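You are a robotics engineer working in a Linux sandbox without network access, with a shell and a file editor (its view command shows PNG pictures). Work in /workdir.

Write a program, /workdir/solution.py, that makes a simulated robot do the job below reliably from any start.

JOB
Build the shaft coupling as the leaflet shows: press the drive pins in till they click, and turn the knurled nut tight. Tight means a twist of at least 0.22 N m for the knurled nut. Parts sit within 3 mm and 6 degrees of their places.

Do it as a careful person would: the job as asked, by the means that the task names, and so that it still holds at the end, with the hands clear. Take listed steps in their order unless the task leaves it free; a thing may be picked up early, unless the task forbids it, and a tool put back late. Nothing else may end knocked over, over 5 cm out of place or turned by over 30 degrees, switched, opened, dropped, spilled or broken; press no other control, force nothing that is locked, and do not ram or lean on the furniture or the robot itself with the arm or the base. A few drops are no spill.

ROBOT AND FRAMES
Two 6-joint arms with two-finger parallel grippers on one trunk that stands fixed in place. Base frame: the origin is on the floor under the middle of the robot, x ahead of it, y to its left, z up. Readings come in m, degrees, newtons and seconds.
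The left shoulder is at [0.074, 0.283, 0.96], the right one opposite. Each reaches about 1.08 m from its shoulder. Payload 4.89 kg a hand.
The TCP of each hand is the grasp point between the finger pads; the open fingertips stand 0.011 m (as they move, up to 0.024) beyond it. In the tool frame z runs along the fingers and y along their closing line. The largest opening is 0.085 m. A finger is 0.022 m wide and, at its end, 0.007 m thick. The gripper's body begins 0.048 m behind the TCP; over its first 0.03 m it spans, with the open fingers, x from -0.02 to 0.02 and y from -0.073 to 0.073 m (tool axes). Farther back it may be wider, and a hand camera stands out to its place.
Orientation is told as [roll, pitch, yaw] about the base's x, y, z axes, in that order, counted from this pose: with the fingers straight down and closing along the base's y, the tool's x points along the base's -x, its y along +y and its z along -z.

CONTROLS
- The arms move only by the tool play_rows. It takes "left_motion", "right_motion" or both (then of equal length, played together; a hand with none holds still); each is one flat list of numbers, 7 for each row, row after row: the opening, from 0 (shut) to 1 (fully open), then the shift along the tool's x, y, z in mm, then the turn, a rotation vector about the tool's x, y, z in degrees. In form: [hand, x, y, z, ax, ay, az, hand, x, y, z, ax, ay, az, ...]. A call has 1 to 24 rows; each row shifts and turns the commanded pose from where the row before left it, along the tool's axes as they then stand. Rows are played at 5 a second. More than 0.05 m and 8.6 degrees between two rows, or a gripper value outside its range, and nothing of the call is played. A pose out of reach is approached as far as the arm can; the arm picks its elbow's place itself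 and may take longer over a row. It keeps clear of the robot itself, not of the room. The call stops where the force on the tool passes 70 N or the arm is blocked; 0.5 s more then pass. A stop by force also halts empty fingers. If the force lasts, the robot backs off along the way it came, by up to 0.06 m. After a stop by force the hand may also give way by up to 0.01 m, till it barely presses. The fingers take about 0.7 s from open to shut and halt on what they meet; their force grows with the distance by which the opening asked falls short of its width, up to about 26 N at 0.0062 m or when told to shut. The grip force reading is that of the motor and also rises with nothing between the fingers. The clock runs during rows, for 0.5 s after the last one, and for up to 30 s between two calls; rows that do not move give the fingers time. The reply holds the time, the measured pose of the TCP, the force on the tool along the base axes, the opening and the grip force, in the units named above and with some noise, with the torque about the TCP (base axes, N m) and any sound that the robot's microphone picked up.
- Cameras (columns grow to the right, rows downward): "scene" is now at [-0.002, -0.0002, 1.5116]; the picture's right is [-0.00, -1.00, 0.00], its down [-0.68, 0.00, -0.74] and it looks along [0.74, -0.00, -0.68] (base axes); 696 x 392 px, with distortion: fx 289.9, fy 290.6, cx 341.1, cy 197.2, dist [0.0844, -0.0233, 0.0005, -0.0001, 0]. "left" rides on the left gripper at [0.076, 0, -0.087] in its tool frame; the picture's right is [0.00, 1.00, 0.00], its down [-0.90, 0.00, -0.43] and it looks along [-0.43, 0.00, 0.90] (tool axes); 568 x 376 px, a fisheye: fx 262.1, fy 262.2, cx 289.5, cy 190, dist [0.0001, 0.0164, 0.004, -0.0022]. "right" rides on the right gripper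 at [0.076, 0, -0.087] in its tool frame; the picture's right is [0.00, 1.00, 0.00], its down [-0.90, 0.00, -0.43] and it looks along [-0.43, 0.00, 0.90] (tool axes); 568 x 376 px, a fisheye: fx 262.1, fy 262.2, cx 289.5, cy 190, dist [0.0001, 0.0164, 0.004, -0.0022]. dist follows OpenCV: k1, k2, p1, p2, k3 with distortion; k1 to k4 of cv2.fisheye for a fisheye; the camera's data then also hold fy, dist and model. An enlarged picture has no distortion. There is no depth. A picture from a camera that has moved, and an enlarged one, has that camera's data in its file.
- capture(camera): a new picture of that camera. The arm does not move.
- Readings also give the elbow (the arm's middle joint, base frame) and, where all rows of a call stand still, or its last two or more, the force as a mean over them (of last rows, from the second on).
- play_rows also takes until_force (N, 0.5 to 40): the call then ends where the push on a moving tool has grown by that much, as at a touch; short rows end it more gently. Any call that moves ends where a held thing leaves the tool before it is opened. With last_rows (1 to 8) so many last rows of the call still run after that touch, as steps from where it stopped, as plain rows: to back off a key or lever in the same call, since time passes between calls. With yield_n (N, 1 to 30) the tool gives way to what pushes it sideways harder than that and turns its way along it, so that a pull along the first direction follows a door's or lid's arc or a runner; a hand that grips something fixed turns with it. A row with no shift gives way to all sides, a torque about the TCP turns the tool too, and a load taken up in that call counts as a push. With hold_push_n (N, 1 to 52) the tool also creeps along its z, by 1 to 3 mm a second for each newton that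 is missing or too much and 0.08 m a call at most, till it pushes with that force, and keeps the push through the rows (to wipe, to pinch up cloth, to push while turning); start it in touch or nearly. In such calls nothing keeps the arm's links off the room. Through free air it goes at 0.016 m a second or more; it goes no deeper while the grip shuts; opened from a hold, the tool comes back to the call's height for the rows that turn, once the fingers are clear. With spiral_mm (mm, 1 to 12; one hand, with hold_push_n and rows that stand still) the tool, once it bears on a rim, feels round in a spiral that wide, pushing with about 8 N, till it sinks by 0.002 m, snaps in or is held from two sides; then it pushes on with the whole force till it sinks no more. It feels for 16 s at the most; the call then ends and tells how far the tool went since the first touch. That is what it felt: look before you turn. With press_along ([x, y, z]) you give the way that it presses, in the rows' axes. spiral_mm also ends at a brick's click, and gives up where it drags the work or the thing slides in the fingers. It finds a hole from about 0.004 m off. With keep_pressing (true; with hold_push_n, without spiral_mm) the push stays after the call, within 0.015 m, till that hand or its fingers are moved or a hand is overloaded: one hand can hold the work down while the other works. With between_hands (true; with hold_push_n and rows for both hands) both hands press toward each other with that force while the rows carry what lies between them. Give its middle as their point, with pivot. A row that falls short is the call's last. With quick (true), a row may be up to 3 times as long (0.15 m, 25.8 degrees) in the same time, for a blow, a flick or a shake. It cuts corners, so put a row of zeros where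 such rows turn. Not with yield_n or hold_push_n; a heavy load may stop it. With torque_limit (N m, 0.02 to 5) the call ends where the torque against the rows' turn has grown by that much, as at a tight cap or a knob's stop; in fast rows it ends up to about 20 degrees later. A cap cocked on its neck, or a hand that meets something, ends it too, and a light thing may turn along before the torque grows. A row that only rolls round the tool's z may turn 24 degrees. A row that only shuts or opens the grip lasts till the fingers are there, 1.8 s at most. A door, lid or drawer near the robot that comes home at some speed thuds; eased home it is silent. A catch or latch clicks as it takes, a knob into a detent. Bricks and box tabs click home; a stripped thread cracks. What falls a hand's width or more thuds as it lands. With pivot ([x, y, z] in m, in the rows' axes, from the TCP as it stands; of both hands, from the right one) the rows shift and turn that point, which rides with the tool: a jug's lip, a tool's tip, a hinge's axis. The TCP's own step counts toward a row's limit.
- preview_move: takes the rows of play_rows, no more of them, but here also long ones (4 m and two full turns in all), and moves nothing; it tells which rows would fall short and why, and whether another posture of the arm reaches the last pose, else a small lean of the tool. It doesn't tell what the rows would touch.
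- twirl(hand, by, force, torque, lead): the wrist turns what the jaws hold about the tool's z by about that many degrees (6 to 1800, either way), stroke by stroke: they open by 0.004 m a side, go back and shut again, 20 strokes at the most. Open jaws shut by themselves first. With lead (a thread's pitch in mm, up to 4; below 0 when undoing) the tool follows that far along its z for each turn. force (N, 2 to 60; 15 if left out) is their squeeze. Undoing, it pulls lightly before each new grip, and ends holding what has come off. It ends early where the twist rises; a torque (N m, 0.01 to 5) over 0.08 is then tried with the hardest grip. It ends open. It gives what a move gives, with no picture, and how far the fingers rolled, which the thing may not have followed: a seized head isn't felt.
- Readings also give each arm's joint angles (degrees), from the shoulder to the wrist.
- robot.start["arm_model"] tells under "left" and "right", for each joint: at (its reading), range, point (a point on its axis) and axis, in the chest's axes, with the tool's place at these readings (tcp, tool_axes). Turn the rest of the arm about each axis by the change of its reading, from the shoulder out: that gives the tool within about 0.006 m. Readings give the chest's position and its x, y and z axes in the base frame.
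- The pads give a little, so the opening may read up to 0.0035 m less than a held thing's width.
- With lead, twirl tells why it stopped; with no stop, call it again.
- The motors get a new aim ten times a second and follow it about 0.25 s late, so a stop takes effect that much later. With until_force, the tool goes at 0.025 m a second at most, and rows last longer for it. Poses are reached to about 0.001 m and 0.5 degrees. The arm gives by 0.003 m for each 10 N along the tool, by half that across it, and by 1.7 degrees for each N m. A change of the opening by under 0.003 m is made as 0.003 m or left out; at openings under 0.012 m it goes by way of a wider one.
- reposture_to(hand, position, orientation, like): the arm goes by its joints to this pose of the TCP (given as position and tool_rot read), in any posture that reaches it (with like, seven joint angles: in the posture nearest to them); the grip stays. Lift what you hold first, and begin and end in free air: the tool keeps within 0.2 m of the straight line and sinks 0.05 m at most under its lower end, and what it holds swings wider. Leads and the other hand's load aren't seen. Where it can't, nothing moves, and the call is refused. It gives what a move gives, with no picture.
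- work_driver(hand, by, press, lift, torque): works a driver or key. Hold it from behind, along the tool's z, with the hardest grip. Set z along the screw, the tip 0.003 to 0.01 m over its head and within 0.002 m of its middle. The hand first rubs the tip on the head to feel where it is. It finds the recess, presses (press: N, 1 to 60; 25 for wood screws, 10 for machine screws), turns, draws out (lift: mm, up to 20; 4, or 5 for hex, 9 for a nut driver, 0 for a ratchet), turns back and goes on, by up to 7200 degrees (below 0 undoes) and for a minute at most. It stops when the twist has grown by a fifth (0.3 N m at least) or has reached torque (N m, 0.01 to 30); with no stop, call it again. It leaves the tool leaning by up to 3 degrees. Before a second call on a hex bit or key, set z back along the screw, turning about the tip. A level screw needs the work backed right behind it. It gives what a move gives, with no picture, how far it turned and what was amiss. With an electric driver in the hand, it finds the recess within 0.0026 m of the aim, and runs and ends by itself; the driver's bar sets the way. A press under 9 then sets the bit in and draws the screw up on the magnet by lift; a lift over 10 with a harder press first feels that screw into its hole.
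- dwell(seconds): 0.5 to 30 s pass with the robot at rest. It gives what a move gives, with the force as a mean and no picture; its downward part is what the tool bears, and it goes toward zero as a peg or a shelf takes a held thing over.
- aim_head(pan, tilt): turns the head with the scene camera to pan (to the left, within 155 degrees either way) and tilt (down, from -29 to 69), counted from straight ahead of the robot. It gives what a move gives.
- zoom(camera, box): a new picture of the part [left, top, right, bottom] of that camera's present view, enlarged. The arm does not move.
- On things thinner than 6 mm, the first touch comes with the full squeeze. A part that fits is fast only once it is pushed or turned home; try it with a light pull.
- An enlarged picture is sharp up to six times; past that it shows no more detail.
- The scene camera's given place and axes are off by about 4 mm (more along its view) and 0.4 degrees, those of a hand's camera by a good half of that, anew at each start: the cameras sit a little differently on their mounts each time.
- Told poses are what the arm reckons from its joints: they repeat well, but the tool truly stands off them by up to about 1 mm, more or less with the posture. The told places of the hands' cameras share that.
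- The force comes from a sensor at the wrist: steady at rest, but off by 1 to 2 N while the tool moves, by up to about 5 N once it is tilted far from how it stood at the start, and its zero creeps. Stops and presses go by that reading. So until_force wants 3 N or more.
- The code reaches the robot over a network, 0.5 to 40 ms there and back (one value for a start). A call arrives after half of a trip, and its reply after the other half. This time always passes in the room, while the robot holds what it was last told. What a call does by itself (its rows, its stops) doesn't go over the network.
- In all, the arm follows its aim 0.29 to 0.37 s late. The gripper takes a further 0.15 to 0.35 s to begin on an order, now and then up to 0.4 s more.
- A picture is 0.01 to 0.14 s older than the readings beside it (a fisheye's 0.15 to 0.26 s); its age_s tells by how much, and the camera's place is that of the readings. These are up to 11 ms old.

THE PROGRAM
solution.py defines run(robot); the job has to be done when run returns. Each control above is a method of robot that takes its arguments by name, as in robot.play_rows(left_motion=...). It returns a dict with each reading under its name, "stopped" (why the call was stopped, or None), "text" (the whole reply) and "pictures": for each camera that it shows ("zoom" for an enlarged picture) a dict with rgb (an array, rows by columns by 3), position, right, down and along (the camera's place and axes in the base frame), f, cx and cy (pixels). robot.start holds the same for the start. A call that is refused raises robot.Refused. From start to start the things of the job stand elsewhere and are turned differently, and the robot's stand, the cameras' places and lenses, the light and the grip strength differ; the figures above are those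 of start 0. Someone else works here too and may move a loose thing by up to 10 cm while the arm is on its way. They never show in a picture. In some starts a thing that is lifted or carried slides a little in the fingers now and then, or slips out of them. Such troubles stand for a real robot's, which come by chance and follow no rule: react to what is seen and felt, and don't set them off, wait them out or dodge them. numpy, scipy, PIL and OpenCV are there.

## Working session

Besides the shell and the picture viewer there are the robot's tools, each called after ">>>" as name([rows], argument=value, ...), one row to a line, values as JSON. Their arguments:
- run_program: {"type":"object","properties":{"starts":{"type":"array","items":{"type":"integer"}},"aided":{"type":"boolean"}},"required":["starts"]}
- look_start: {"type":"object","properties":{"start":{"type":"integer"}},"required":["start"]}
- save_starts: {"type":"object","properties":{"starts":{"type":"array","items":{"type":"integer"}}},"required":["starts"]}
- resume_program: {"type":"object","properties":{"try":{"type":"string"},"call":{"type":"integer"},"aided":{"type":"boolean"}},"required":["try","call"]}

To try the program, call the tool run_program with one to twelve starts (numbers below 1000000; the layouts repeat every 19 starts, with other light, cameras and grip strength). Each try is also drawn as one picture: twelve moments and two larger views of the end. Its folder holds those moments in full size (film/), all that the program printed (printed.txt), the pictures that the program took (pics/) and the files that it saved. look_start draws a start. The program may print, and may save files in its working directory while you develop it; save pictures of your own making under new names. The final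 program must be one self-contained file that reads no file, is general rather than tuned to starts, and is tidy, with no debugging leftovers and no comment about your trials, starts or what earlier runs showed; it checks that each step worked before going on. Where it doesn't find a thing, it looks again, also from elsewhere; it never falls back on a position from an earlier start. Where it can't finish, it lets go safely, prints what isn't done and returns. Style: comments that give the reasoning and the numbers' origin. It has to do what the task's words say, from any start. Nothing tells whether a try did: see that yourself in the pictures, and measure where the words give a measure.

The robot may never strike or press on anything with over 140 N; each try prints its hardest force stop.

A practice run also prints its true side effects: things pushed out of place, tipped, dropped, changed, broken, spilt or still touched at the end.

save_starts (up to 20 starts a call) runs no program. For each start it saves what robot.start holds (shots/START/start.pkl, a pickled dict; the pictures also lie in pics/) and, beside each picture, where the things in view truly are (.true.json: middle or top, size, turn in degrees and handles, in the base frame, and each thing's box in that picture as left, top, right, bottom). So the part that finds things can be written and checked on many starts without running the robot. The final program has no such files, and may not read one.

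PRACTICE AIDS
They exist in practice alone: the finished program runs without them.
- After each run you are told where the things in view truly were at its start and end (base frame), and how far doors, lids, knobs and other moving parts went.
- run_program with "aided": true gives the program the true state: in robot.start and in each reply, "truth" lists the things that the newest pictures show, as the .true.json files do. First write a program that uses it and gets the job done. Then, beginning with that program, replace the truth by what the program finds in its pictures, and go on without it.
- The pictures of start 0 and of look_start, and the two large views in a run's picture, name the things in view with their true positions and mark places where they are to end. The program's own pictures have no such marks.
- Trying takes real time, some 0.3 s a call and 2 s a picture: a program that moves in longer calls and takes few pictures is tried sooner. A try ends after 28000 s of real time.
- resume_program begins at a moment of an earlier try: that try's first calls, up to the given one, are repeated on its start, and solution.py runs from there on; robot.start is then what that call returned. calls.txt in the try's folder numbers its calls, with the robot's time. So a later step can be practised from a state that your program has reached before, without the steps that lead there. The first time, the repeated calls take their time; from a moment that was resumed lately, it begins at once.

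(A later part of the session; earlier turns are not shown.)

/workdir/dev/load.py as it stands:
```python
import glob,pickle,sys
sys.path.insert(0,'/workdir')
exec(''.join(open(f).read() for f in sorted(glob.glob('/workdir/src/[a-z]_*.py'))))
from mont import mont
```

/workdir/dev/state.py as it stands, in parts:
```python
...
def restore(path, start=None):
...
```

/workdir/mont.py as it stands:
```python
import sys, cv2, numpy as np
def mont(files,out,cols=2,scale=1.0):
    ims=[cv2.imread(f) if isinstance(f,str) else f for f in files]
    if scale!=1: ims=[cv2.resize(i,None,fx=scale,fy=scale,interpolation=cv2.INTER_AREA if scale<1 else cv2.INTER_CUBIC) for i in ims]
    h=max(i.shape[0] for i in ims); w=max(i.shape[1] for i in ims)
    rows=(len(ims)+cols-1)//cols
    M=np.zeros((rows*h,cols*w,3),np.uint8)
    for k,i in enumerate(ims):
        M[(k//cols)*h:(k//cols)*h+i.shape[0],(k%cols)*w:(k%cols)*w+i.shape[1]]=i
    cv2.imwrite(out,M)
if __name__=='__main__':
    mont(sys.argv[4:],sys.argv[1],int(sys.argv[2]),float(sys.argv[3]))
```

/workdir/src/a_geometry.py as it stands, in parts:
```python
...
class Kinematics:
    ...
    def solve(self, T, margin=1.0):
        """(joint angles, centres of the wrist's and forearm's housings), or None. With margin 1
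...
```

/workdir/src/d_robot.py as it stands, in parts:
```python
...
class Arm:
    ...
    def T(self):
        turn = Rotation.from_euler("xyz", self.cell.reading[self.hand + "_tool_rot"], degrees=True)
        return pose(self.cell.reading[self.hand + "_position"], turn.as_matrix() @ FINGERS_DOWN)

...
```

>>> run_program(starts=[1,3,12,18], aided=true)

```text
start 1: the program ran to its end; ended at 1260 s after 550 calls; force stops 0; side effects: none; picture: runs/015_start1/film.png
truly, at the start (base frame, m): rubber bush middle [0.943, 0.178, 0.751], turned -158.0 degrees; rubber bush middle [0.648, -0.066, 0.751], turned -146.0 degrees; rubber bush middle [0.953, 0.044, 0.751], turned -54.0 degrees; rubber bush middle [0.642, 0.053, 0.751], turned 122.0 degrees; rubber bush middle [0.622, 0.223, 0.751], turned 119.0 degrees; rubber bush middle [0.727, 0.395, 0.751], turned -37.0 degrees; spacer ring middle [0.843, -0.323, 0.745], turned -91.0 degrees; hub flange middle [0.849, -0.205, 0.758], turned -21.0 degrees; collared bush middle [0.742, -0.418, 0.759], turned -158.0 degrees; thick washer middle [0.721, -0.257, 0.744], turned 48.0 degrees; drive pin middle [0.882, 0.132, 0.76], turned -134.0 degrees; drive pin middle [0.715, 0.09, 0.764], turned 13.0 degrees; drive pin middle [0.916, -0.041, 0.76], turned -143.0 degrees; drive pin middle [0.89, 0.068, 0.76], turned -128.0 degrees; drive pin middle [0.79, 0.429, 0.76], turned -141.0 degrees; drive pin middle [0.697, 0.254, 0.76], turned 94.0 degrees
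truly, at the end (base frame, m): rubber bush middle [0.78, -0.044, 0.777], turned -99.0 degrees; rubber bush middle [0.818, -0.022, 0.777], turned 151.0 degrees; rubber bush middle [0.742, 0.022, 0.777], turned -53.0 degrees; rubber bush middle [0.742, -0.022, 0.777], turned 138.0 degrees; rubber bush middle [0.818, 0.022, 0.777], turned 103.0 degrees; rubber bush middle [0.78, 0.044, 0.777], turned -60.0 degrees; spacer ring middle [0.78, 0.0, 0.767], turned -62.0 degrees; hub flange middle [0.78, 0.0, 0.79], turned -30.0 degrees; collared bush middle [0.78, 0.0, 0.797], turned -129.0 degrees; thick washer middle [0.781, 0.0, 0.82], turned 62.0 degrees; drive pin middle [0.818, -0.022, 0.77], turned 10.0 degrees; drive pin middle [0.742, -0.022, 0.77], turned -143.0 degrees; drive pin middle [0.818, 0.022, 0.77], turned -69.0 degrees; drive pin middle [0.78, -0.044, 0.77], turned 159.0 degrees; drive pin middle [0.78, 0.044, 0.77], turned 78.0 degrees; knurled nut middle [0.78, 0.0, 0.842], turned 32.0 degrees
Stopped: a knurled nut would not go in
Not done: 1 x knurled nut

start 3: the program ran to its end; ended at 660 s after 362 calls; force stops 0; side effects: none; picture: runs/015_start3/film.png
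truly, at the start (base frame, m): rubber bush middle [0.689, 0.102, 0.751], turned 64.0 degrees; rubber bush middle [0.637, 0.031, 0.751], turned 65.0 degrees; rubber bush middle [0.881, 0.083, 0.751], turned -39.0 degrees; rubber bush middle [0.881, -0.03, 0.751], turned -155.0 degrees; rubber bush middle [0.642, -0.014, 0.751], turned 63.0 degrees; rubber bush middle [0.961, -0.111, 0.751], turned -150.0 degrees; spacer ring middle [0.73, -0.208, 0.745], turned 27.0 degrees; hub flange middle [0.874, -0.246, 0.758], turned -4.0 degrees; collared bush middle [0.746, -0.309, 0.759], turned -57.0 degrees; thick washer middle [0.666, -0.277, 0.744], turned 163.0 degrees; drive pin middle [0.93, -0.02, 0.76], turned -137.0 degrees; drive pin middle [0.913, 0.02, 0.748], turned 89.0 degrees; drive pin middle [0.956, 0.194, 0.76], turned 170.0 degrees; drive pin middle [0.914, 0.265, 0.76], turned -3.0 degrees; drive pin middle [0.779, 0.094, 0.747], turned 160.0 degrees; drive pin middle [0.743, 0.297, 0.76], turned 174.0 degrees
truly, at the end (base frame, m): rubber bush middle [0.689, 0.102, 0.751], turned 64.0 degrees; rubber bush middle [0.637, 0.031, 0.751], turned 65.0 degrees; rubber bush middle [0.881, 0.083, 0.751], turned -39.0 degrees; rubber bush middle [0.881, -0.03, 0.751], turned -155.0 degrees; rubber bush middle [0.642, -0.014, 0.751], turned 63.0 degrees; rubber bush middle [0.961, -0.111, 0.751], turned -150.0 degrees; spacer ring middle [0.73, -0.208, 0.745], turned 27.0 degrees; hub flange middle [0.874, -0.246, 0.758], turned -4.0 degrees; collared bush middle [0.746, -0.309, 0.759], turned -57.0 degrees; thick washer middle [0.666, -0.277, 0.744], turned 163.0 degrees; drive pin middle [0.742, -0.072, 0.77], turned -137.0 degrees; drive pin middle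 [0.78, -0.006, 0.77], turned 27.0 degrees; drive pin middle [0.819, -0.071, 0.769], turned 135.0 degrees; drive pin middle [0.78, -0.094, 0.77], turned 12.0 degrees; drive pin middle [0.742, -0.028, 0.77], turned -168.0 degrees; drive pin middle [0.818, -0.028, 0.77], turned -131.0 degrees
Stopped: no drive pin is to be seen where a hand can take it
Not done: 1 x drive pin, 6 x rubber bush, 1 x spacer ring, 1 x hub flange, 1 x collared bush, 1 x thick washer, 1 x knurled nut

start 12: the program ran to its end; ended at 1177 s after 510 calls; force stops 0; side effects: none; picture: runs/015_start12/film.png
truly, at the start (base frame, m): rubber bush middle [0.664, 0.245, 0.751], turned 91.0 degrees; rubber bush middle [0.814, 0.249, 0.751], turned -179.0 degrees; rubber bush middle [0.946, 0.088, 0.751], turned -76.0 degrees; rubber bush middle [0.958, 0.205, 0.751], turned 29.0 degrees; rubber bush middle [0.781, 0.457, 0.751], turned 155.0 degrees; rubber bush middle [0.963, 0.442, 0.751], turned -82.0 degrees; spacer ring middle [0.691, 0.165, 0.745], turned -15.0 degrees; hub flange middle [0.883, -0.096, 0.758], turned -130.0 degrees; collared bush middle [0.793, -0.304, 0.759], turned 138.0 degrees; thick washer middle [0.884, -0.308, 0.744], turned -161.0 degrees; drive pin middle [0.723, 0.41, 0.76], turned 105.0 degrees; drive pin middle [0.951, 0.248, 0.76], turned -128.0 degrees; drive pin middle [0.79, 0.335, 0.76], turned -170.0 degrees; drive pin middle [0.99, 0.163, 0.76], turned -62.0 degrees; drive pin middle [0.824, 0.502, 0.76], turned -76.0 degrees; drive pin middle [0.694, 0.093, 0.747], turned -112.0 degrees
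truly, at the end (base frame, m): rubber bush middle [0.866, 0.077, 0.777], turned 12.0 degrees; rubber bush middle [0.79, 0.082, 0.777], turned -176.0 degrees; rubber bush middle [0.826, 0.058, 0.777], turned 12.0 degrees; rubber bush middle [0.792, 0.126, 0.777], turned 14.0 degrees; rubber bush middle [0.832, 0.145, 0.777], turned 139.0 degrees; rubber bush middle [0.868, 0.121, 0.777], turned -159.0 degrees; spacer ring middle [0.829, 0.101, 0.767], turned -17.0 degrees; hub flange middle [0.829, 0.101, 0.79], turned -154.0 degrees; collared bush middle [0.829, 0.101, 0.797], turned 162.0 degrees; thick washer middle [0.829, 0.102, 0.82], turned -135.0 degrees; drive pin middle [0.79, 0.082, 0.77], turned 86.0 degrees; drive pin middle [0.866, 0.077, 0.77], turned 94.0 degrees; drive pin middle [0.832, 0.146, 0.77], turned -128.0 degrees; drive pin middle [0.792, 0.126, 0.77], turned -66.0 degrees; drive pin middle [0.826, 0.058, 0.77], turned -88.0 degrees; knurled nut middle [0.829, 0.102, 0.842], turned 137.0 degrees
Stopped: a knurled nut would not go in
Not done: 1 x knurled nut

start 18: the program ran to its end; ended at 128 s after 64 calls; force stops 1, the hardest at 311 N; side effects: none; picture: runs/015_start18/film.png
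truly, at the start (base frame, m): rubber bush middle [0.687, 0.273, 0.751], turned -63.0 degrees; rubber bush middle [0.883, 0.381, 0.751], turned -60.0 degrees; rubber bush middle [0.683, 0.063, 0.751], turned 125.0 degrees; rubber bush middle [0.68, 0.154, 0.751], turned -92.0 degrees; rubber bush middle [0.777, 0.341, 0.751], turned -1.0 degrees; rubber bush middle [1.004, 0.277, 0.751], turned 15.0 degrees; spacer ring middle [0.823, -0.465, 0.745], turned 134.0 degrees; hub flange middle [0.855, -0.34, 0.758], turned 89.0 degrees; collared bush middle [0.684, -0.25, 0.759], turned 130.0 degrees; thick washer middle [0.876, -0.212, 0.744], turned 107.0 degrees; drive pin middle [0.903, 0.037, 0.764], turned 67.0 degrees; drive pin middle [0.768, 0.124, 0.76], turned 17.0 degrees; drive pin middle [0.948, -0.02, 0.76], turned -153.0 degrees; drive pin middle [0.711, 0.229, 0.76], turned -43.0 degrees; drive pin middle [0.85, 0.087, 0.747], turned -179.0 degrees; drive pin middle [0.755, 0.265, 0.76], turned -42.0 degrees
truly, at the end (base frame, m): rubber bush middle [0.687, 0.273, 0.751], turned -63.0 degrees; rubber bush middle [0.883, 0.381, 0.751], turned -60.0 degrees; rubber bush middle [0.683, 0.063, 0.751], turned 125.0 degrees; rubber bush middle [0.68, 0.154, 0.751], turned -92.0 degrees; rubber bush middle [0.777, 0.341, 0.751], turned -1.0 degrees; rubber bush middle [1.004, 0.277, 0.751], turned 15.0 degrees; spacer ring middle [0.823, -0.465, 0.745], turned 134.0 degrees; hub flange middle [0.855, -0.34, 0.758], turned 89.0 degrees; collared bush middle [0.77, -0.328, 0.757], turned -48.0 degrees; thick washer middle [0.876, -0.212, 0.744], turned 107.0 degrees; drive pin middle [0.903, 0.037, 0.764], turned 67.0 degrees; drive pin middle [0.768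, 0.124, 0.76], turned 17.0 degrees; drive pin middle [0.948, -0.02, 0.76], turned -153.0 degrees; drive pin middle [0.711, 0.229, 0.76], turned -43.0 degrees; drive pin middle [0.817, -0.062, 0.771], turned 145.0 degrees; drive pin middle [0.755, 0.265, 0.76], turned -42.0 degrees
Stopped: there is no clear way for the arm
Stopped: there is no clear way for the arm
Not done: 6 x drive pin, 6 x rubber bush, 1 x spacer ring, 1 x hub flange, 1 x collared bush, 1 x thick washer, 1 x knurled nut
```

```bash
cd /workdir; python3 dev/summary.py 15 | cut -c1-190
```

```text
##### 015_start1 layout 1 [548 1247s Stopped: a knurled nut would not go in | Not done: 1 x knurled nut
   [39 75s] == drive pin right tilt 10 cost 1.8 [ 0.913 -0.04  
     [48 97s] held 0.36 [-5.7 -0.2 7. ] [-0.4 -1.4 0.1]
     [50 99s] held 0.66 [ 6.2 -0.5 -7.5] [-0.1 1.3 0. ]
   [116 213s] == drive pin left tilt 0 cost 0.4 [0.716 0.089 0.
     [135 244s] inspect 0.60 [0.2 0. 1.5]
   [186 334s] == rubber bush left tilt 0 cost 0.7 [0.727 0.392 
     [189 342s] not there
     [190 342s] around [0, 4, 1, 1, 1, 1, 1] [] strange []
   [239 436s] == rubber bush left tilt 0 cost 1.3 [ 0.65  -0.06
     [251 457s] * play_rows stopped in row 8 (left hand): the held thing left the tool; the commanded pose is now the measured one [] []
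     [251 457s] LOST at [ 0.819 -0.022 0.805]
     [256 465s] around [0, 0, 1, 1, 1, 1, 1] [] strange [ ([0.58, 0.23, 0.75]),  ([0.85, 0.07, 0.75])]
     [266 475s] scene [0, 0, 1, 1, 1, 1, 1] [] strange []
     [269 484s] find [0, 0, 1, 1, 1, 1, 1] [] strange [ ([0.77, 0.08, 0.75]),  ([0.84, 0.06, 0.75])]
     [271 491s] find [0, 1, 1, 1, 1, 1, 1] [('rubber bush',  ([ 0.823, -0.023, 0.773]),  ([ 0.02, -0.1 , 0.99]))] strange [ ([0.79, 0.08, 0.75])]
   [359 648s] == knurled nut right tilt 0 cost 0.7 [ 0.691 -0.1
     [377 812s] inspect 0.60 [0.2 0.2 1.4]
     [377 812s] HANGS
   [377 812s] == knurled nut right tilt 0 cost 0.6 [0.781 0.   
     [386 900s] untwirl -1000.0 None
     [387 967s] untwirl -720.0 None
     [388 968s] * play_rows [] ['nd (1 is at the shoulder); short by 0.002 m and 7.0 degrees)']
     [389 971s] * play_rows stopped in row 7 (right hand): the held thing left the tool; the commanded pose is now the measured one [] []
     [389 971s] LOST at [0.781 0.001 0.883]
     [394 979s] around [0, 0, 0, 0, 0, 0, 0] [] strange [ ([0.81, 0.08, 0.75])]
     [404 988s] scene [0, 0, 0, 0, 0, 0, 1] [] strange [ ([0.77, 0.07, 0.75])]
     [404 988s] == knurled nut right tilt -10 cost 3.3 [ 0.889 -0.002 0.748] SPOT [ 0.775 -0.185 0.74 ]
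     [407 1001s] not there
     [408 1001s] around [0, 0, 0, 0, 0, 0, 0] [] strange [ ([0.77, 0.07, 0.75])]
     [418 1014s] scene [0, 0, 0, 0, 0, 0, 1] [] strange [ ([0.77, 0.07, 0.75])]
     [418 1014s] == knurled nut right tilt -10 cost 3.3 [ 0.889 -0.002 0.748] SPOT [ 0.775 -0.185 0.74 ]
     [421 1026s] not there
     [422 1026s] around [0, 0, 0, 0, 0, 0, 0] [] strange [ ([0.77, 0.07, 0.75])]
     [432 1035s] scene [0, 0, 0, 0, 0, 0, 1] [] strange [ ([0.77, 0.07, 0.75])]
     [432 1035s] == knurled nut right tilt -10 cost 3.3 [ 0.889 -0.002 0.748] SPOT [ 0.775 -0.185 0.74 ]
     [435 1048s] not there
     [436 1048s] around [0, 0, 0, 0, 0, 0, 0] [] strange [ ([0.77, 0.07, 0.75])]
     [446 1060s] scene [0, 0, 0, 0, 0, 0, 1] [] strange [ ([0.77, 0.07, 0.75])]
     [446 1060s] == knurled nut right tilt -10 cost 3.3 [ 0.889 -0.002 0.748] SPOT [ 0.775 -0.185 0.74 ]
     [449 1073s] not there
     [450 1073s] around [0, 0, 0, 0, 0, 0, 0] [] strange [ ([0.77, 0.07, 0.75])]
     [460 1086s] scene [0, 0, 0, 0, 0, 0, 1] [] strange []
     [460 1086s] == knurled nut right tilt -10 cost 3.3 [ 0.889 -0.002 0.748] SPOT [ 0.775 -0.185 0.74 ]
     [463 1098s] not there
     [464 1098s] around [0, 0, 0, 0, 0, 0, 0] [] strange []
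     [474 1109s] scene [0, 0, 0, 0, 0, 0, 1] [] strange [ ([0.77, 0.07, 0.75])]
     [474 1109s] == knurled nut right tilt -10 cost 3.3 [ 0.889 -0.002 0.748] SPOT [ 0.775 -0.185 0.74 ]
     [477 1121s] not there
     [478 1121s] around [0, 0, 0, 0, 0, 0, 0] [] strange [ ([0.77, 0.07, 0.75])]
     [488 1134s] scene [0, 0, 0, 0, 0, 0, 1] [] strange [ ([0.77, 0.07, 0.75])]
     [488 1134s] == knurled nut right tilt -10 cost 3.4 [0.891 0.003 0.748] SPOT [ 0.775 -0.185 0.74 ]
     [491 1147s] not there
     [492 1147s] around [0, 0, 0, 0, 0, 0, 0] [] strange [ ([0.77, 0.07, 0.75])]
     [502 1159s] scene [0, 0, 0, 0, 0, 0, 1] [] strange [ ([0.77, 0.07, 0.75])]
     [502 1159s] == knurled nut right tilt -10 cost 3.3 [ 0.889 -0.002 0.748] SPOT [ 0.775 -0.185 0.74 ]
     [505 1171s] not there
     [506 1171s] around [0, 0, 0, 0, 0, 0, 0] [] strange [ ([0.77, 0.07, 0.75])]
     [516 1184s] scene [0, 0, 0, 0, 0, 0, 1] [] strange [ ([0.77, 0.07, 0.75])]
     [516 1184s] == knurled nut right tilt -10 cost 3.4 [0.89 0.003 0.748] SPOT [ 0.775 -0.185 0.74 ]
     [519 1196s] not there
     [520 1196s] around [0, 0, 0, 0, 0, 0, 0] [] strange [ ([0.77, 0.07, 0.75])]
     [530 1209s] scene [0, 0, 0, 0, 0, 0, 1] [] strange [ ([0.77, 0.07, 0.75])]
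     [530 1209s] == knurled nut right tilt -10 cost 3.3 [ 0.889 -0.002 0.748] SPOT [ 0.775 -0.185 0.74 ]
     [533 1222s] not there
     [534 1222s] around [0, 0, 0, 0, 0, 0, 0] [] strange [ ([0.77, 0.07, 0.75])]
     [544 1235s] scene [0, 0, 0, 0, 0, 0, 1] [] strange [ ([0.77, 0.07, 0.75])]
     [544 1235s] == knurled nut right tilt -10 cost 3.3 [ 0.889 -0.002 0.748] SPOT [ 0.775 -0.185 0.74 ]
     [547 1247s] not there
     [548 1247s] around [0, 0, 0, 0, 0, 0, 0] [] strange [ ([0.77, 0.07, 0.75])]
##### 015_start3 layout 3 [360 651s Stopped: no drive pin is to be seen where a hand can take it | Not done: 1 x drive pin, 6 x rubber bush, 1 x spacer ring, 1 x hub flange, 1 x collared bus
     [39 74s] scene [6, 6, 1, 1, 1, 1, 1] [('drive pin',  ([0.781, 0.095, 0.747]),  ([ 0.38, 0.92, -0.09])), ('drive pin',  ([0.913, 0.02 , 0.747]),  ([ 0.98, -0.17, -0.09]))] strange []
     [39 74s] == drive pin left tilt 110 cost 12.9 [0.913 0.02 0.747] SPOT [ 0.659 -0.193 0.749]
     [44 92s] sight 0.37 [0.913 0.02 0.747] [ 0.3 -0.1 0.1] [ 0.99 -0.05 -0.09] ('err',  ([ 0. , -0.1, -0.6]))
     [58 120s] == drive pin left tilt -60 cost 6.6 [0.781 0.095 0.747] 
     [67 142s] held 0.43 [-0. -0.3 1.9] [0. 1.1 0. ]
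     [75 153s] == drive pin right tilt -50 cost 6.6 [ 0.64 -0.2 0.747] 
     [85 179s] * play_rows stopped in row 22 (right hand): the held thing left the tool; the commanded pose is now the measured one ['heard: thud'] []
     [85 179s] LOST at [0.769 0.014 0.869]
     [90 188s] around [4, 6, 1, 1, 1, 1, 1] [] strange [ ([ 0.56, -0.19, 0.75])]
     [100 196s] scene [4, 6, 1, 1, 1, 1, 1] [] strange []
     [103 205s] find [4, 6, 1, 1, 1, 1, 1] [] strange []
     [105 211s] find [4, 6, 1, 1, 1, 1, 1] [] strange []
     [108 221s] find [5, 6, 1, 1, 1, 1, 1] [('drive pin',  ([ 0.782, -0.086, 0.77 ]),  ([-0.34, -0.92, -0.17]))] strange [ ([ 0.86, -0.14, 0.75])]
     [108 221s] == drive pin right tilt 95 cost 9.5 [ 0.782 -0.086 0.77 ] SPOT [ 0.659 -0.193 0.749]
     [110 225s] not there
     [111 225s] around [4, 6, 1, 1, 1, 1, 1] [] strange []
     [121 233s] scene [4, 6, 1, 1, 1, 1, 1] [] strange []
     [124 241s] find [4, 6, 1, 1, 1, 1, 1] [] strange []
     [126 247s] find [5, 6, 1, 1, 1, 1, 1] [('drive pin',  ([ 0.777, -0.005, 0.771]),  ([-0.94, 0.34, -0.03]))] strange []
     [126 247s] == drive pin right tilt 80 cost 9.5 [ 0.777 -0.005 0.771] SPOT [ 0.659 -0.193 0.749]
     [128 251s] not there
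     [129 251s] around [4, 6, 1, 1, 1, 1, 1] [] strange []
     [139 259s] scene [4, 6, 1, 1, 1, 1, 1] [] strange []
     [142 268s] find [4, 6, 1, 1, 1, 1, 1] [] strange []
     [144 275s] find [5, 6, 1, 1, 1, 1, 1] [('drive pin',  ([ 0.777, -0.006, 0.771]),  ([-0.93, 0.35, -0.04]))] strange []
     [144 275s] == drive pin right tilt 80 cost 9.4 [ 0.777 -0.006 0.771] SPOT [ 0.659 -0.193 0.749]
     [146 279s] not there
     [147 279s] around [4, 6, 1, 1, 1, 1, 1] [] strange []
     [157 287s] scene [4, 6, 1, 1, 1, 1, 1] [] strange []
     [160 297s] find [4, 6, 1, 1, 1, 1, 1] [] strange []
     [162 303s] find [4, 6, 1, 1, 1, 1, 1] [] strange []
     [165 314s] find [5, 6, 1, 1, 1, 1, 1] [('drive pin',  ([ 0.782, -0.086, 0.77 ]),  ([-0.32, -0.93, -0.17]))] strange [ ([ 0.86, -0.14, 0.75])]
     [165 314s] == drive pin right tilt 95 cost 9.5 [ 0.782 -0.086 0.77 ] SPOT [ 0.659 -0.193 0.749]
     [167 320s] not there
     [168 320s] around [4, 6, 1, 1, 1, 1, 1] [] strange []
     [178 328s] scene [4, 6, 1, 1, 1, 1, 1] [] strange []
     [181 337s] find [4, 6, 1, 1, 1, 1, 1] [] strange []
     [183 344s] find [4, 6, 1, 1, 1, 1, 1] [] strange []
     [186 355s] find [5, 6, 1, 1, 1, 1, 1] [('drive pin',  ([ 0.781, -0.086, 0.77 ]),  ([-0.27, -0.95, -0.17]))] strange [ ([ 0.86, -0.14, 0.75])]
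     [186 355s] == drive pin right tilt 95 cost 9.5 [ 0.781 -0.086 0.77 ] SPOT [ 0.659 -0.193 0.749]
     [188 361s] not there
     [189 361s] around [4, 6, 1, 1, 1, 1, 1] [] strange []
     [199 369s] scene [4, 6, 1, 1, 1, 1, 1] [] strange []
     [202 379s] find [4, 6, 1, 1, 1, 1, 1] [] strange []
     [204 386s] find [5, 6, 1, 1, 1, 1, 1] [('drive pin',  ([ 0.777, -0.005, 0.771]),  ([-0.94, 0.35, -0.04]))] strange []
     [204 386s] == drive pin right tilt -60 cost 7.5 [ 0.777 -0.005 0.771] 
     [207 395s] not there
     [208 395s] around [4, 6, 1, 1, 1, 1, 1] [] strange []
     [218 403s] scene [4, 6, 1, 1, 1, 1, 1] [] strange []
     [221 412s] find [5, 6, 1, 1, 1, 1, 1] [('drive pin',  ([ 0.776, -0.004, 0.768]),  ([-0.93, 0.37, -0.03]))] strange []
   [221 412s] == drive pin right tilt 30 cost 5.6 [ 0.776 -0.00
     [223 421s] not there
     [224 421s] around [4, 6, 1, 1, 1, 1, 1] [] strange []
     [234 429s] scene [4, 6, 1, 1, 1, 1, 1] [] strange []
     [237 439s] find [5, 6, 1, 1, 1, 1, 1] [('drive pin',  ([ 0.775, -0.004, 0.768]),  ([-0.92, 0.38, -0.07]))] strange []
   [254 470s] == drive pin left tilt 10 cost 2.2 [0.954 0.196 0
     [266 498s] held not seen 0.24755422530635707
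     [266 498s] LOST at [ 0.818 -0.071 0.82 ]
     [271 506s] around [3, 6, 1, 1, 1, 1, 1] [('drive pin',  ([ 0.775, -0.004, 0.768]),  ([-0.92, 0.38, -0.07]))] strange []
     [281 515s] scene [3, 6, 1, 1, 1, 1, 1] [('drive pin',  ([ 0.775, -0.004, 0.768]),  ([-0.92, 0.38, -0.07]))] strange []
     [284 524s] find [4, 6, 1, 1, 1, 1, 1] [('drive pin',  ([ 0.775, -0.004, 0.768]),  ([-0.92, 0.38, -0.07])), ('drive pin',  ([ 0.819, -0.07 , 0.768]),  ([ 0.7 , 0.71, -0.09]))] strange []
   [284 524s] == drive pin left tilt 0 cost 1.5 [0.741 0.299 0.
     [295 552s] held 0.65 [-0. 0.5 6.9] [-0. 1.1 -0. ]
     [305 565s] == drive pin left tilt -50 cost 6.5 [ 0.775 -0.004 0.768] 
     [314 583s] held 0.48 [-2.2 0. 4.4] [0.3 0.3 0.4]
     [316 585s] held 0.67 [ 2.3 0.2 -3.2] [0.3 0.4 0.3]
   [328 600s] == drive pin left tilt 0 cost 0.9 [0.911 0.267 0.
     [357 642s] scene [0, 6, 1, 1, 1, 1, 1] [] strange []
     [360 651s] find [1, 6, 1, 1, 1, 1, 1] [('drive pin',  ([ 0.819, -0.07 , 0.768]),  ([ 0.69, 0.72, -0.07]))] strange []
##### 015_start12 layout 12 [506 1164s Stopped: a knurled nut would not go in | Not done: 1 x knurled nut
     [39 77s] scene [6, 6, 1, 1, 1, 1, 1] [('drive pin',  ([0.693, 0.092, 0.747]),  ([-1. , 0.04, -0.09]))] strange []
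     [39 77s] == drive pin right tilt -50 cost 5.6 [0.693 0.092 0.747] 
     [41 83s] sight 0.38 [0.695 0.093 0.747] [1.9 0.2 0. ] [-1. 0.02 -0.09] ('err',  ([ 1.2, -0.4, 0.1]))
   [154 275s] == rubber bush left tilt 10 cost 1.6 [0.958 0.205
     [166 298s] * play_rows stopped in row 6 (left hand): the held thing left the tool; the commanded pose is now the measured one [] []
     [166 298s] LOST at [0.792 0.122 0.809]
     [171 306s] around [0, 5, 1, 1, 1, 1, 1] [] strange []
     [181 313s] scene [0, 5, 1, 1, 1, 1, 1] [] strange []
     [184 322s] find [0, 6, 1, 1, 1, 1, 1] [('rubber bush',  ([0.789, 0.124, 0.773]),  ([ 0.03, -0.12, 0.99]))] strange []
     [355 641s] == knurled nut right tilt 30 cost 4.2 [ 1.062 -0.237 0.748] SPOT [ 0.7 -0.08 0.74]
   [372 677s] == knurled nut left tilt 0 cost 1.3 [ 0.7   -0.08
     [396 851s] inspect 0.68 [0.6 0.3 1.6]
     [396 851s] HANGS
   [396 851s] == knurled nut left tilt 0 cost 0.5 [0.831 0.1   
     [403 935s] untwirl -990.0 None
     [404 1001s] untwirl -720.0 None
     [405 1003s] * play_rows [] ['nd (1 is at the shoulder); short by 0.001 m and 3.0 degrees)']
     [406 1005s] * play_rows stopped in row 8 (left hand): the held thing left the tool; the commanded pose is now the measured one [] []
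     [406 1005s] LOST at [0.831 0.101 0.884]
     [411 1013s] around [0, 0, 0, 0, 0, 0, 0] [] strange [ ([ 0.62, -0.09, 0.75]),  ([ 0.61, -0.08, 0.75])]
     [421 1020s] scene [0, 0, 0, 0, 0, 0, 1] [('knurled nut',  ([0.939, 0.114, 0.756]),  ([-0.96, -0.28, 0. ]))] strange []
     [421 1020s] == knurled nut left tilt 70 cost 8.2 [0.939 0.114 0.756] SPOT [0.753 0.278 0.756]
     [424 1031s] not there
     [425 1031s] around [0, 0, 0, 0, 0, 0, 1] [] strange [ ([0.82, 0.3 , 0.75]),  ([0.88, 0.25, 0.75])]
     [425 1031s] == knurled nut right tilt -50 cost 9.0 [ 1.072 -0.065 0.748] SPOT [0.73 0.28 0.74]
     [430 1048s] sight -0.01 [ 1.072 -0.065 0.748] [0. 0. 0.] [0. 0. 1.] 
     [432 1053s] BUMP [-0. -0.3 8.7]
     [433 1054s] == knurled nut right tilt -50 cost 7.5 [ 1.072 -0.065 0.748] SPOT [0.73 0.28 0.74]
     [436 1057s] sight 0.03 [ 1.072 -0.065 0.748] [0. 0. 0.] [0. 0. 1.] 
     [441 1066s] BAD GRIP
     [443 1069s] == knurled nut right tilt -50 cost 7.5 [ 1.072 -0.065 0.748] SPOT [0.73 0.28 0.74]
     [446 1072s] sight -0.02 [ 1.072 -0.065 0.748] [0. 0. 0.] [0. 0. 1.] 
     [451 1081s] BAD GRIP
     [453 1084s] == knurled nut right tilt -50 cost 7.5 [ 1.072 -0.065 0.748] SPOT [0.73 0.28 0.74]
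     [456 1087s] sight -0.02 [ 1.072 -0.065 0.748] [0. 0. 0.] [0. 0. 1.] 
     [460 1094s] BAD GRIP
     [462 1098s] == knurled nut right tilt -50 cost 7.5 [ 1.072 -0.065 0.748] SPOT [0.73 0.28 0.74]
     [465 1101s] sight -0.02 [ 1.073 -0.065 0.748] [0. 0. 0.] [0. 0. 1.] 
     [470 1109s] BAD GRIP
     [472 1112s] == knurled nut right tilt -50 cost 7.6 [ 1.073 -0.065 0.748] SPOT [0.73 0.28 0.74]
     [475 1116s] sight -0.01 [ 1.073 -0.065 0.748] [0. 0. 0.] [0. 0. 1.] 
     [480 1124s] BAD GRIP
     [482 1127s] == knurled nut right tilt -50 cost 7.6 [ 1.073 -0.065 0.748] SPOT [0.73 0.28 0.74]
     [485 1131s] sight -0.02 [ 1.073 -0.065 0.748] [0. 0. 0.] [0. 0. 1.] 
     [489 1138s] BAD GRIP
     [491 1141s] == knurled nut right tilt -50 cost 7.7 [ 1.073 -0.065 0.748] SPOT [0.73 0.28 0.74]
     [494 1144s] sight -0.01 [ 1.073 -0.065 0.748] [0. 0. 0.] [0. 0. 1.] 
     [498 1152s] BAD GRIP
     [500 1155s] == knurled nut right tilt -50 cost 7.7 [ 1.073 -0.065 0.748] SPOT [0.73 0.28 0.74]
     [503 1158s] sight -0.02 [ 1.074 -0.065 0.748] [0. 0. 0.] [0. 0. 1.] 
     [506 1164s] BAD GRIP
##### 015_start18 layout 18 [64 128s Stopped: there is no clear way for the arm | Stopped: there is no clear way for the arm | Not done: 6 x drive pin, 6 x rubber bush, 1 x spacer ring, 1 x 
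     [39 79s] scene [6, 6, 1, 1, 1, 1, 1] [('drive pin',  ([0.856, 0.088, 0.747]),  ([ 0.01, 1. , -0.09]))] strange []
     [39 79s] == drive pin left tilt -60 cost 7.2 [0.856 0.088 0.747] 
     [52 111s] held 0.41 [-2. 0.3 3.2] [-0.1 -0.8 -0.2]
     [54 113s] held 0.42 [ 0.1 -0.4 -0.3] [-0. 0.1 -0. ]
     [62 126s] * play_rows stopped in row 1 (left hand): the force on the tool passed its limit at 311 N (the readings are from after the [] []
     [64 128s] coupling 0.05 [ 0.73 -3.22 -0.17] [ 0. 0. -0.03]
     [64 128s] inspect 0.00 [0. 0. 6.]
```

```bash
cd /workdir && tail -16 runs/015_start18/log.txt | cut -c1-200; sed -n '52,66p' runs/015_start18/calls.txt | tr '\n' ';'; cat runs/015_start18/texts.txt 2>/dev/null | grep -v right_ | head -30; ls runs/015_start18/film; python3 mont.py tmp/m.png 4 0.6 runs/015_start18/v00{52,54,55,64}_*.jpg
```

```text
[31 61s] coupling 0.70 [-2.51  1.22  0.05] [ 0.    0.   -0.06]
[33 65s] coupling 0.74 [-0.82 -2.34 -0.07] [0.   0.   0.14]
[37 75s] touch True 0.7615327892759517 [ 0.1 -0.3  1.2] 0.0
[39 79s] calibrated right [-1.44 -2.49  3.33 -0.17 -0.08 -0.02  1.72 -0.06  0.01 -0.08  0.08 -0.02  0.01 -0.08 -0.04  0.01 -0.    0.07  0.04] [ 0.8308 -0.0497  0.7615] rms 0.39077790301993187
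[39 79s] scene [6, 6, 1, 1, 1, 1, 1] [('drive pin', array([0.856, 0.088, 0.747]), array([ 0.01,  1.  , -0.09]))] strange []
[39 79s] == drive pin left tilt -60 cost 7.2 [0.856 0.088 0.747] 
[44 96s] sight 0.63 [0.85  0.086 0.748] [-5.7 -2.4  0.4] [-0.03  1.   -0.09] ('err', array([ 0. , -1.1,  0.5]))
[48 103s] gripped 0.0115 22.6 [-0.1 -0.7 -0.5] [-1.1 -0.6  1.8]
[52 111s] held 0.41 [-2.   0.3  3.2] [-0.1 -0.8 -0.2]
[54 113s] held 0.42 [ 0.1 -0.4 -0.3] [-0.   0.1 -0. ]
[55 113s] coupling 0.66 [-0.27  0.15  1.31] [0.   0.   0.11]
[57 117s] lowered True left 3.1 short 0.0 miss [0.6 0.3] [-1.5 -0.1 -2. ] 
[58 119s] pressed 22 False -9.7 [-3.3  3.1 18.7] heard: snap
[62 126s]    * play_rows stopped in row 1 (left hand): the force on the tool passed its limit at 311 N (the readings are from after the [] []
[64 128s] coupling 0.05 [ 0.73 -3.22 -0.17] [ 0.    0.   -0.03]
[64 128s] inspect 0.00 [0. 0. 6.]
52 111.1 s zoom;53 112.7 s play_rows;54 112.7 s zoom;55 113.0 s zoom;56 114.5 s play_rows;57 116.6 s play_rows;58 118.8 s play_rows;59 121.0 s play_rows;60 122.6 s play_rows;61 124.2 s play_rows;62 126.0 s play_rows;63 127.8 s play_rows;64 127.8 s zoom;00_0s.png
01_10s.png
02_17s.png
03_30s.png
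04_48s.png
05_55s.png
06_67s.png
07_75s.png
08_94s.png
09_110s.png
10_117s.png
11_128s.png
```

View /workdir/runs/015_start18/film.png

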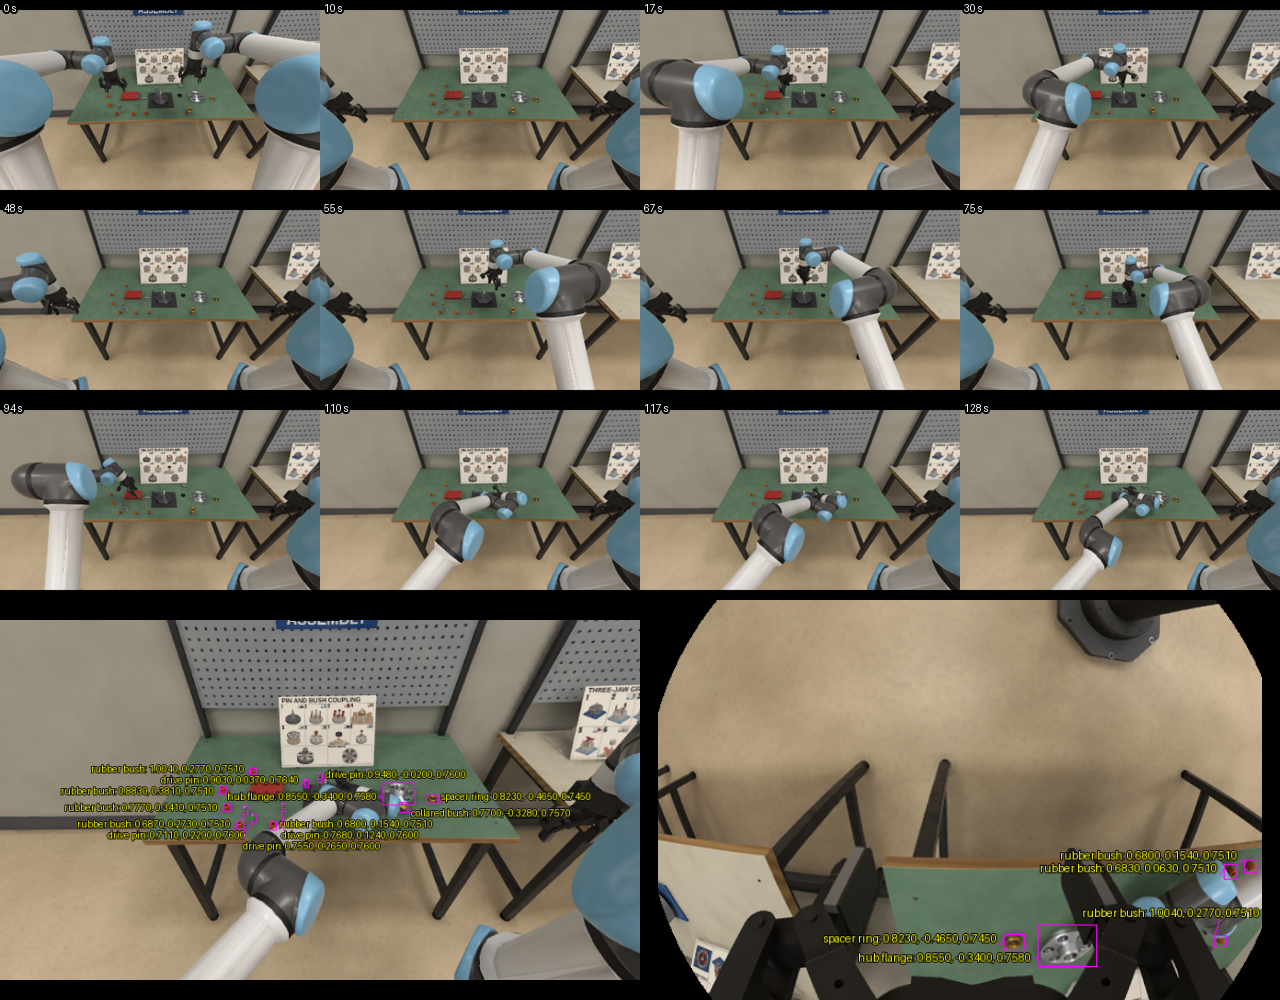

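View /workdir/tmp/m.png

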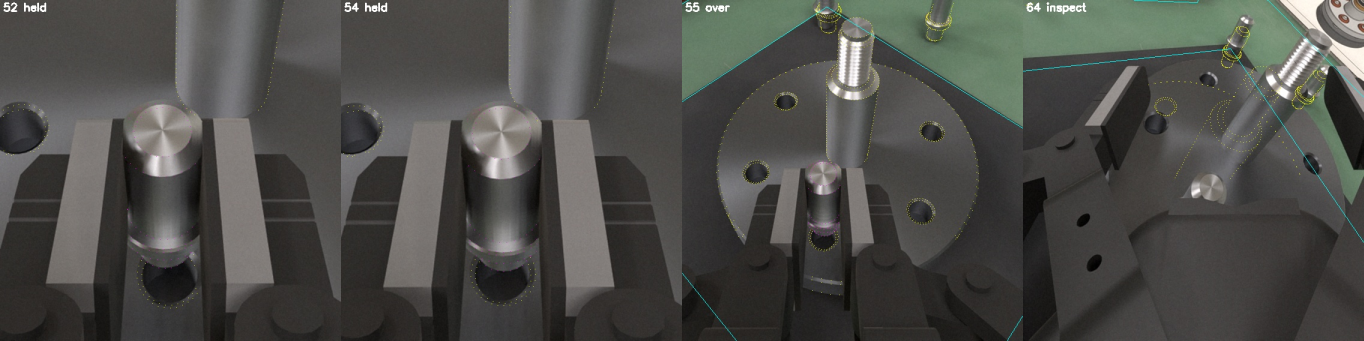

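```bash
cd /workdir && cat > tmp/t1.py <<'E'
exec(open('dev/state.py').read())
for f in ('s0044_sight','s0052_held','s0055_over','s0064_inspect'):
    job,v=restore(f'runs/015_start18/{f}.pkl'); arm=job.arms[0]; r=job.reading
    s=arm.kinematics.solve(arm.T,0)
    print(f,r['left_position'],r['left_tool_rot'],r['left_joint angles'],r['left_elbow'],r['left_force'],r['left_moment'],r['left_gripper_width']); print('   ik',s and s[0].round(1), s and s[1][:4].round(3).tolist(), arm.T[:3,2].round(2))
print(r['text'][-700:])
print(job.robot.start['arm_model']['left']['range'])
E
python3 tmp/t1.py; python3 - <<'E'
import cv2,numpy as np
ims=[cv2.imread(f'/workdir/runs/015_start18/film/{n}.png') for n in ('09_110s','10_117s','11_128s')]
print(ims[0].shape); h,w=ims[0].shape[:2]
cv2.imwrite('/workdir/tmp/m.png',np.hstack([cv2.resize(i[int(h*.3):int(h*.85),int(w*.33):int(w*.73)],None,fx=1.65,fy=1.65,interpolation=cv2.INTER_CUBIC) for i in ims]))
E
```

```text
s0044_sight [0.8567, 0.1102, 0.8174] [-0.1, -35.0, -90.3] [2.6, 56.9, 0.0, 60.3, 118.7, 55.1, -87.2] [0.4149, 0.397, 1.1919] [-1.2, -0.9, 0.9] [0.18, -0.1, 0.14] 0.0852
   ik [  2.6  56.9  60.3 118.7  55.  -87.2] [[0.858, 0.249, 1.016], [0.758, 0.254, 1.013], [0.761, 0.317, 1.013], [0.764, 0.381, 1.013]] [-0.   -0.57 -0.82]
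s0052_held [0.7763, -0.0857, 0.816] [0.3, 60.2, -135.1] [40.1, 71.7, 0.0, 44.3, 125.2, 149.8, -100.4] [0.3639, 0.154, 1.093] [-1.8, -0.1, 0.6] [-0.03, -0.03, -0.17] 0.0115
   ik [  40.1   71.7   44.4  125.3  149.8 -100.4] [[0.627, -0.233, 0.936], [0.551, -0.169, 0.92], [0.592, -0.121, 0.92], [0.633, -0.072, 0.92]] [ 0.62  0.61 -0.5 ]
s0055_over [0.7754, -0.0887, 0.819] [0.3, 60.9, -135.1] [40.4, 72.0, 0.0, 43.8, 124.6, 150.5, -100.0] [0.3629, 0.153, 1.092] [-1.7, 0.3, 0.4] [-0.04, -0.04, -0.2] 0.0115
   ik [  40.4   72.    43.8  124.7  150.5 -100.1] [[0.625, -0.237, 0.937], [0.549, -0.173, 0.921], [0.591, -0.125, 0.921], [0.632, -0.076, 0.921]] [ 0.62  0.61 -0.49]
s0064_inspect [0.8418, -0.0363, 0.8053] [70.3, 65.8, -53.4] [37.0, 93.0, 0.0, 8.7, 89.9, 171.9, -55.3] [0.3951, 0.1591, 0.938] [-0.1, -1.1, -0.9] [0.05, -0.21, -0.14] 0.0852
   ik None None [ 0.57  0.81 -0.14]
1.59 times; it has an f, cx and cy of its own
[[-170.0, 170.0], [-95.0, 112.0], [0.0, 0.0], [2.0, 164.0], [-66.0, 273.0], [-170.0, 170.0], [-175.0, 175.0]]
(400, 640, 3)
```

View /workdir/tmp/m.png

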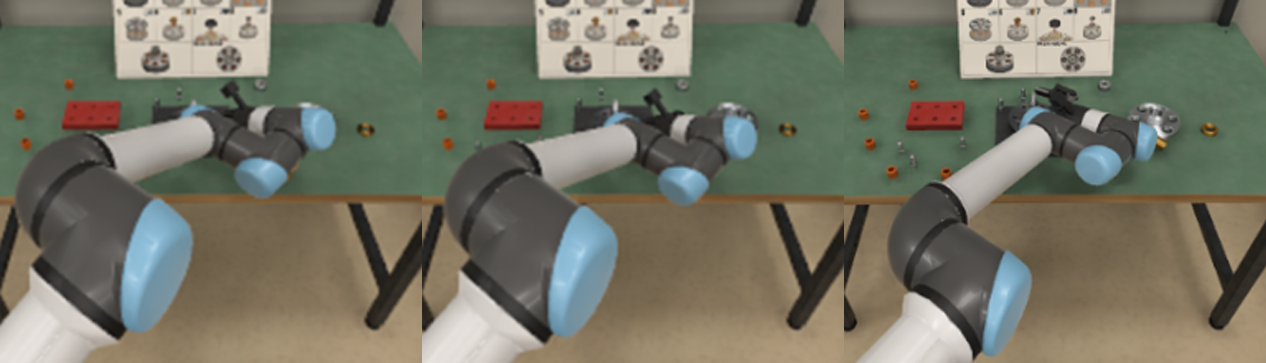

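```bash
cd /workdir && cat > dev/probe.py <<'E'
import numpy as np
def run(robot):
    def show(tag, r):
        print(tag, r.get('clock'), r['left_position'], r['left_tool_rot'], r['left_joint angles'], r['left_force'], r['left_moment'], r['left_gripper_width'], r['left_gripper_force'], r.get('stopped'), [l for l in r['text'].splitlines() if 'heard' in l or 'reach' in l])
    show('start', robot.start)
    for k in range(3):
        show('open', robot.play_rows(left_motion=[0.017/0.085,0,0,0,0,0,0]))
E
cp dev/probe.py solution.py
```

```text
(no output)
```

>>> resume_program(try="015_start18", call=58)

```text
start 18: the program ran to its end; ended at 122 s after 3 calls; force stops 0; side effects: none; picture: runs/016_start18/film.png
truly, at the start (base frame, m): rubber bush middle [0.687, 0.273, 0.751], turned -63.0 degrees; rubber bush middle [0.883, 0.381, 0.751], turned -60.0 degrees; rubber bush middle [0.683, 0.063, 0.751], turned 125.0 degrees; rubber bush middle [0.68, 0.154, 0.751], turned -92.0 degrees; rubber bush middle [0.777, 0.341, 0.751], turned -1.0 degrees; rubber bush middle [1.004, 0.277, 0.751], turned 15.0 degrees; spacer ring middle [0.823, -0.465, 0.745], turned 134.0 degrees; hub flange middle [0.855, -0.34, 0.758], turned 89.0 degrees; collared bush middle [0.684, -0.25, 0.759], turned 130.0 degrees; thick washer middle [0.876, -0.212, 0.744], turned 107.0 degrees; drive pin middle [0.903, 0.037, 0.764], turned 67.0 degrees; drive pin middle [0.768, 0.124, 0.76], turned 17.0 degrees; drive pin middle [0.948, -0.02, 0.76], turned -153.0 degrees; drive pin middle [0.711, 0.229, 0.76], turned -43.0 degrees; drive pin middle [0.85, 0.087, 0.747], turned -179.0 degrees; drive pin middle [0.755, 0.265, 0.76], turned -42.0 degrees
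truly, at the end (base frame, m): rubber bush middle [0.687, 0.273, 0.751], turned -63.0 degrees; rubber bush middle [0.883, 0.381, 0.751], turned -60.0 degrees; rubber bush middle [0.683, 0.063, 0.751], turned 125.0 degrees; rubber bush middle [0.68, 0.154, 0.751], turned -92.0 degrees; rubber bush middle [0.777, 0.341, 0.751], turned -1.0 degrees; rubber bush middle [1.004, 0.277, 0.751], turned 15.0 degrees; spacer ring middle [0.823, -0.465, 0.745], turned 134.0 degrees; hub flange middle [0.855, -0.34, 0.758], turned 89.0 degrees; collared bush middle [0.684, -0.25, 0.759], turned 130.0 degrees; thick washer middle [0.876, -0.212, 0.744], turned 107.0 degrees; drive pin middle [0.903, 0.037, 0.764], turned 67.0 degrees; drive pin middle [0.768, 0.124, 0.76], turned 17.0 degrees; drive pin middle [0.948, -0.02, 0.76], turned -153.0 degrees; drive pin middle [0.711, 0.229, 0.76], turned -43.0 degrees; drive pin middle [0.792, -0.072, 0.77], turned 147.0 degrees; drive pin middle [0.755, 0.265, 0.76], turned -42.0 degrees
start 118.8 [0.7764, -0.0878, 0.7863] [0.2, 61.9, -134.9] [40.5, 75.5, 0.0, 42.1, 126.1, 151.6, -99.6] [-3.3, 3.1, 18.7] [0.28, -0.23, -0.11] 0.0115 22.9 None ['heard: snap']
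open 120.5 [0.7764, -0.0878, 0.7864] [0.1, 61.9, -134.9] [40.5, 75.4, 0.0, 42.2, 126.1, 151.5, -99.6] [-1.9, -0.3, 1.1] [-0.03, -0.04, -0.18] 0.0168 0.0 None []
open 121.4 [0.7764, -0.0878, 0.7864] [0.1, 61.8, -134.9] [40.5, 75.4, 0.0, 42.2, 126.1, 151.5, -99.6] [-2.1, -0.3, 1.0] [-0.01, -0.06, -0.19] 0.0168 0.1 None []
open 122.2 [0.7764, -0.0878, 0.7864] [0.1, 61.8, -134.9] [40.5, 75.4, 0.0, 42.2, 126.1, 151.5, -99.6] [-1.9, -0.4, 1.1] [-0.01, -0.03, -0.16] 0.0168 0.0 None []
```

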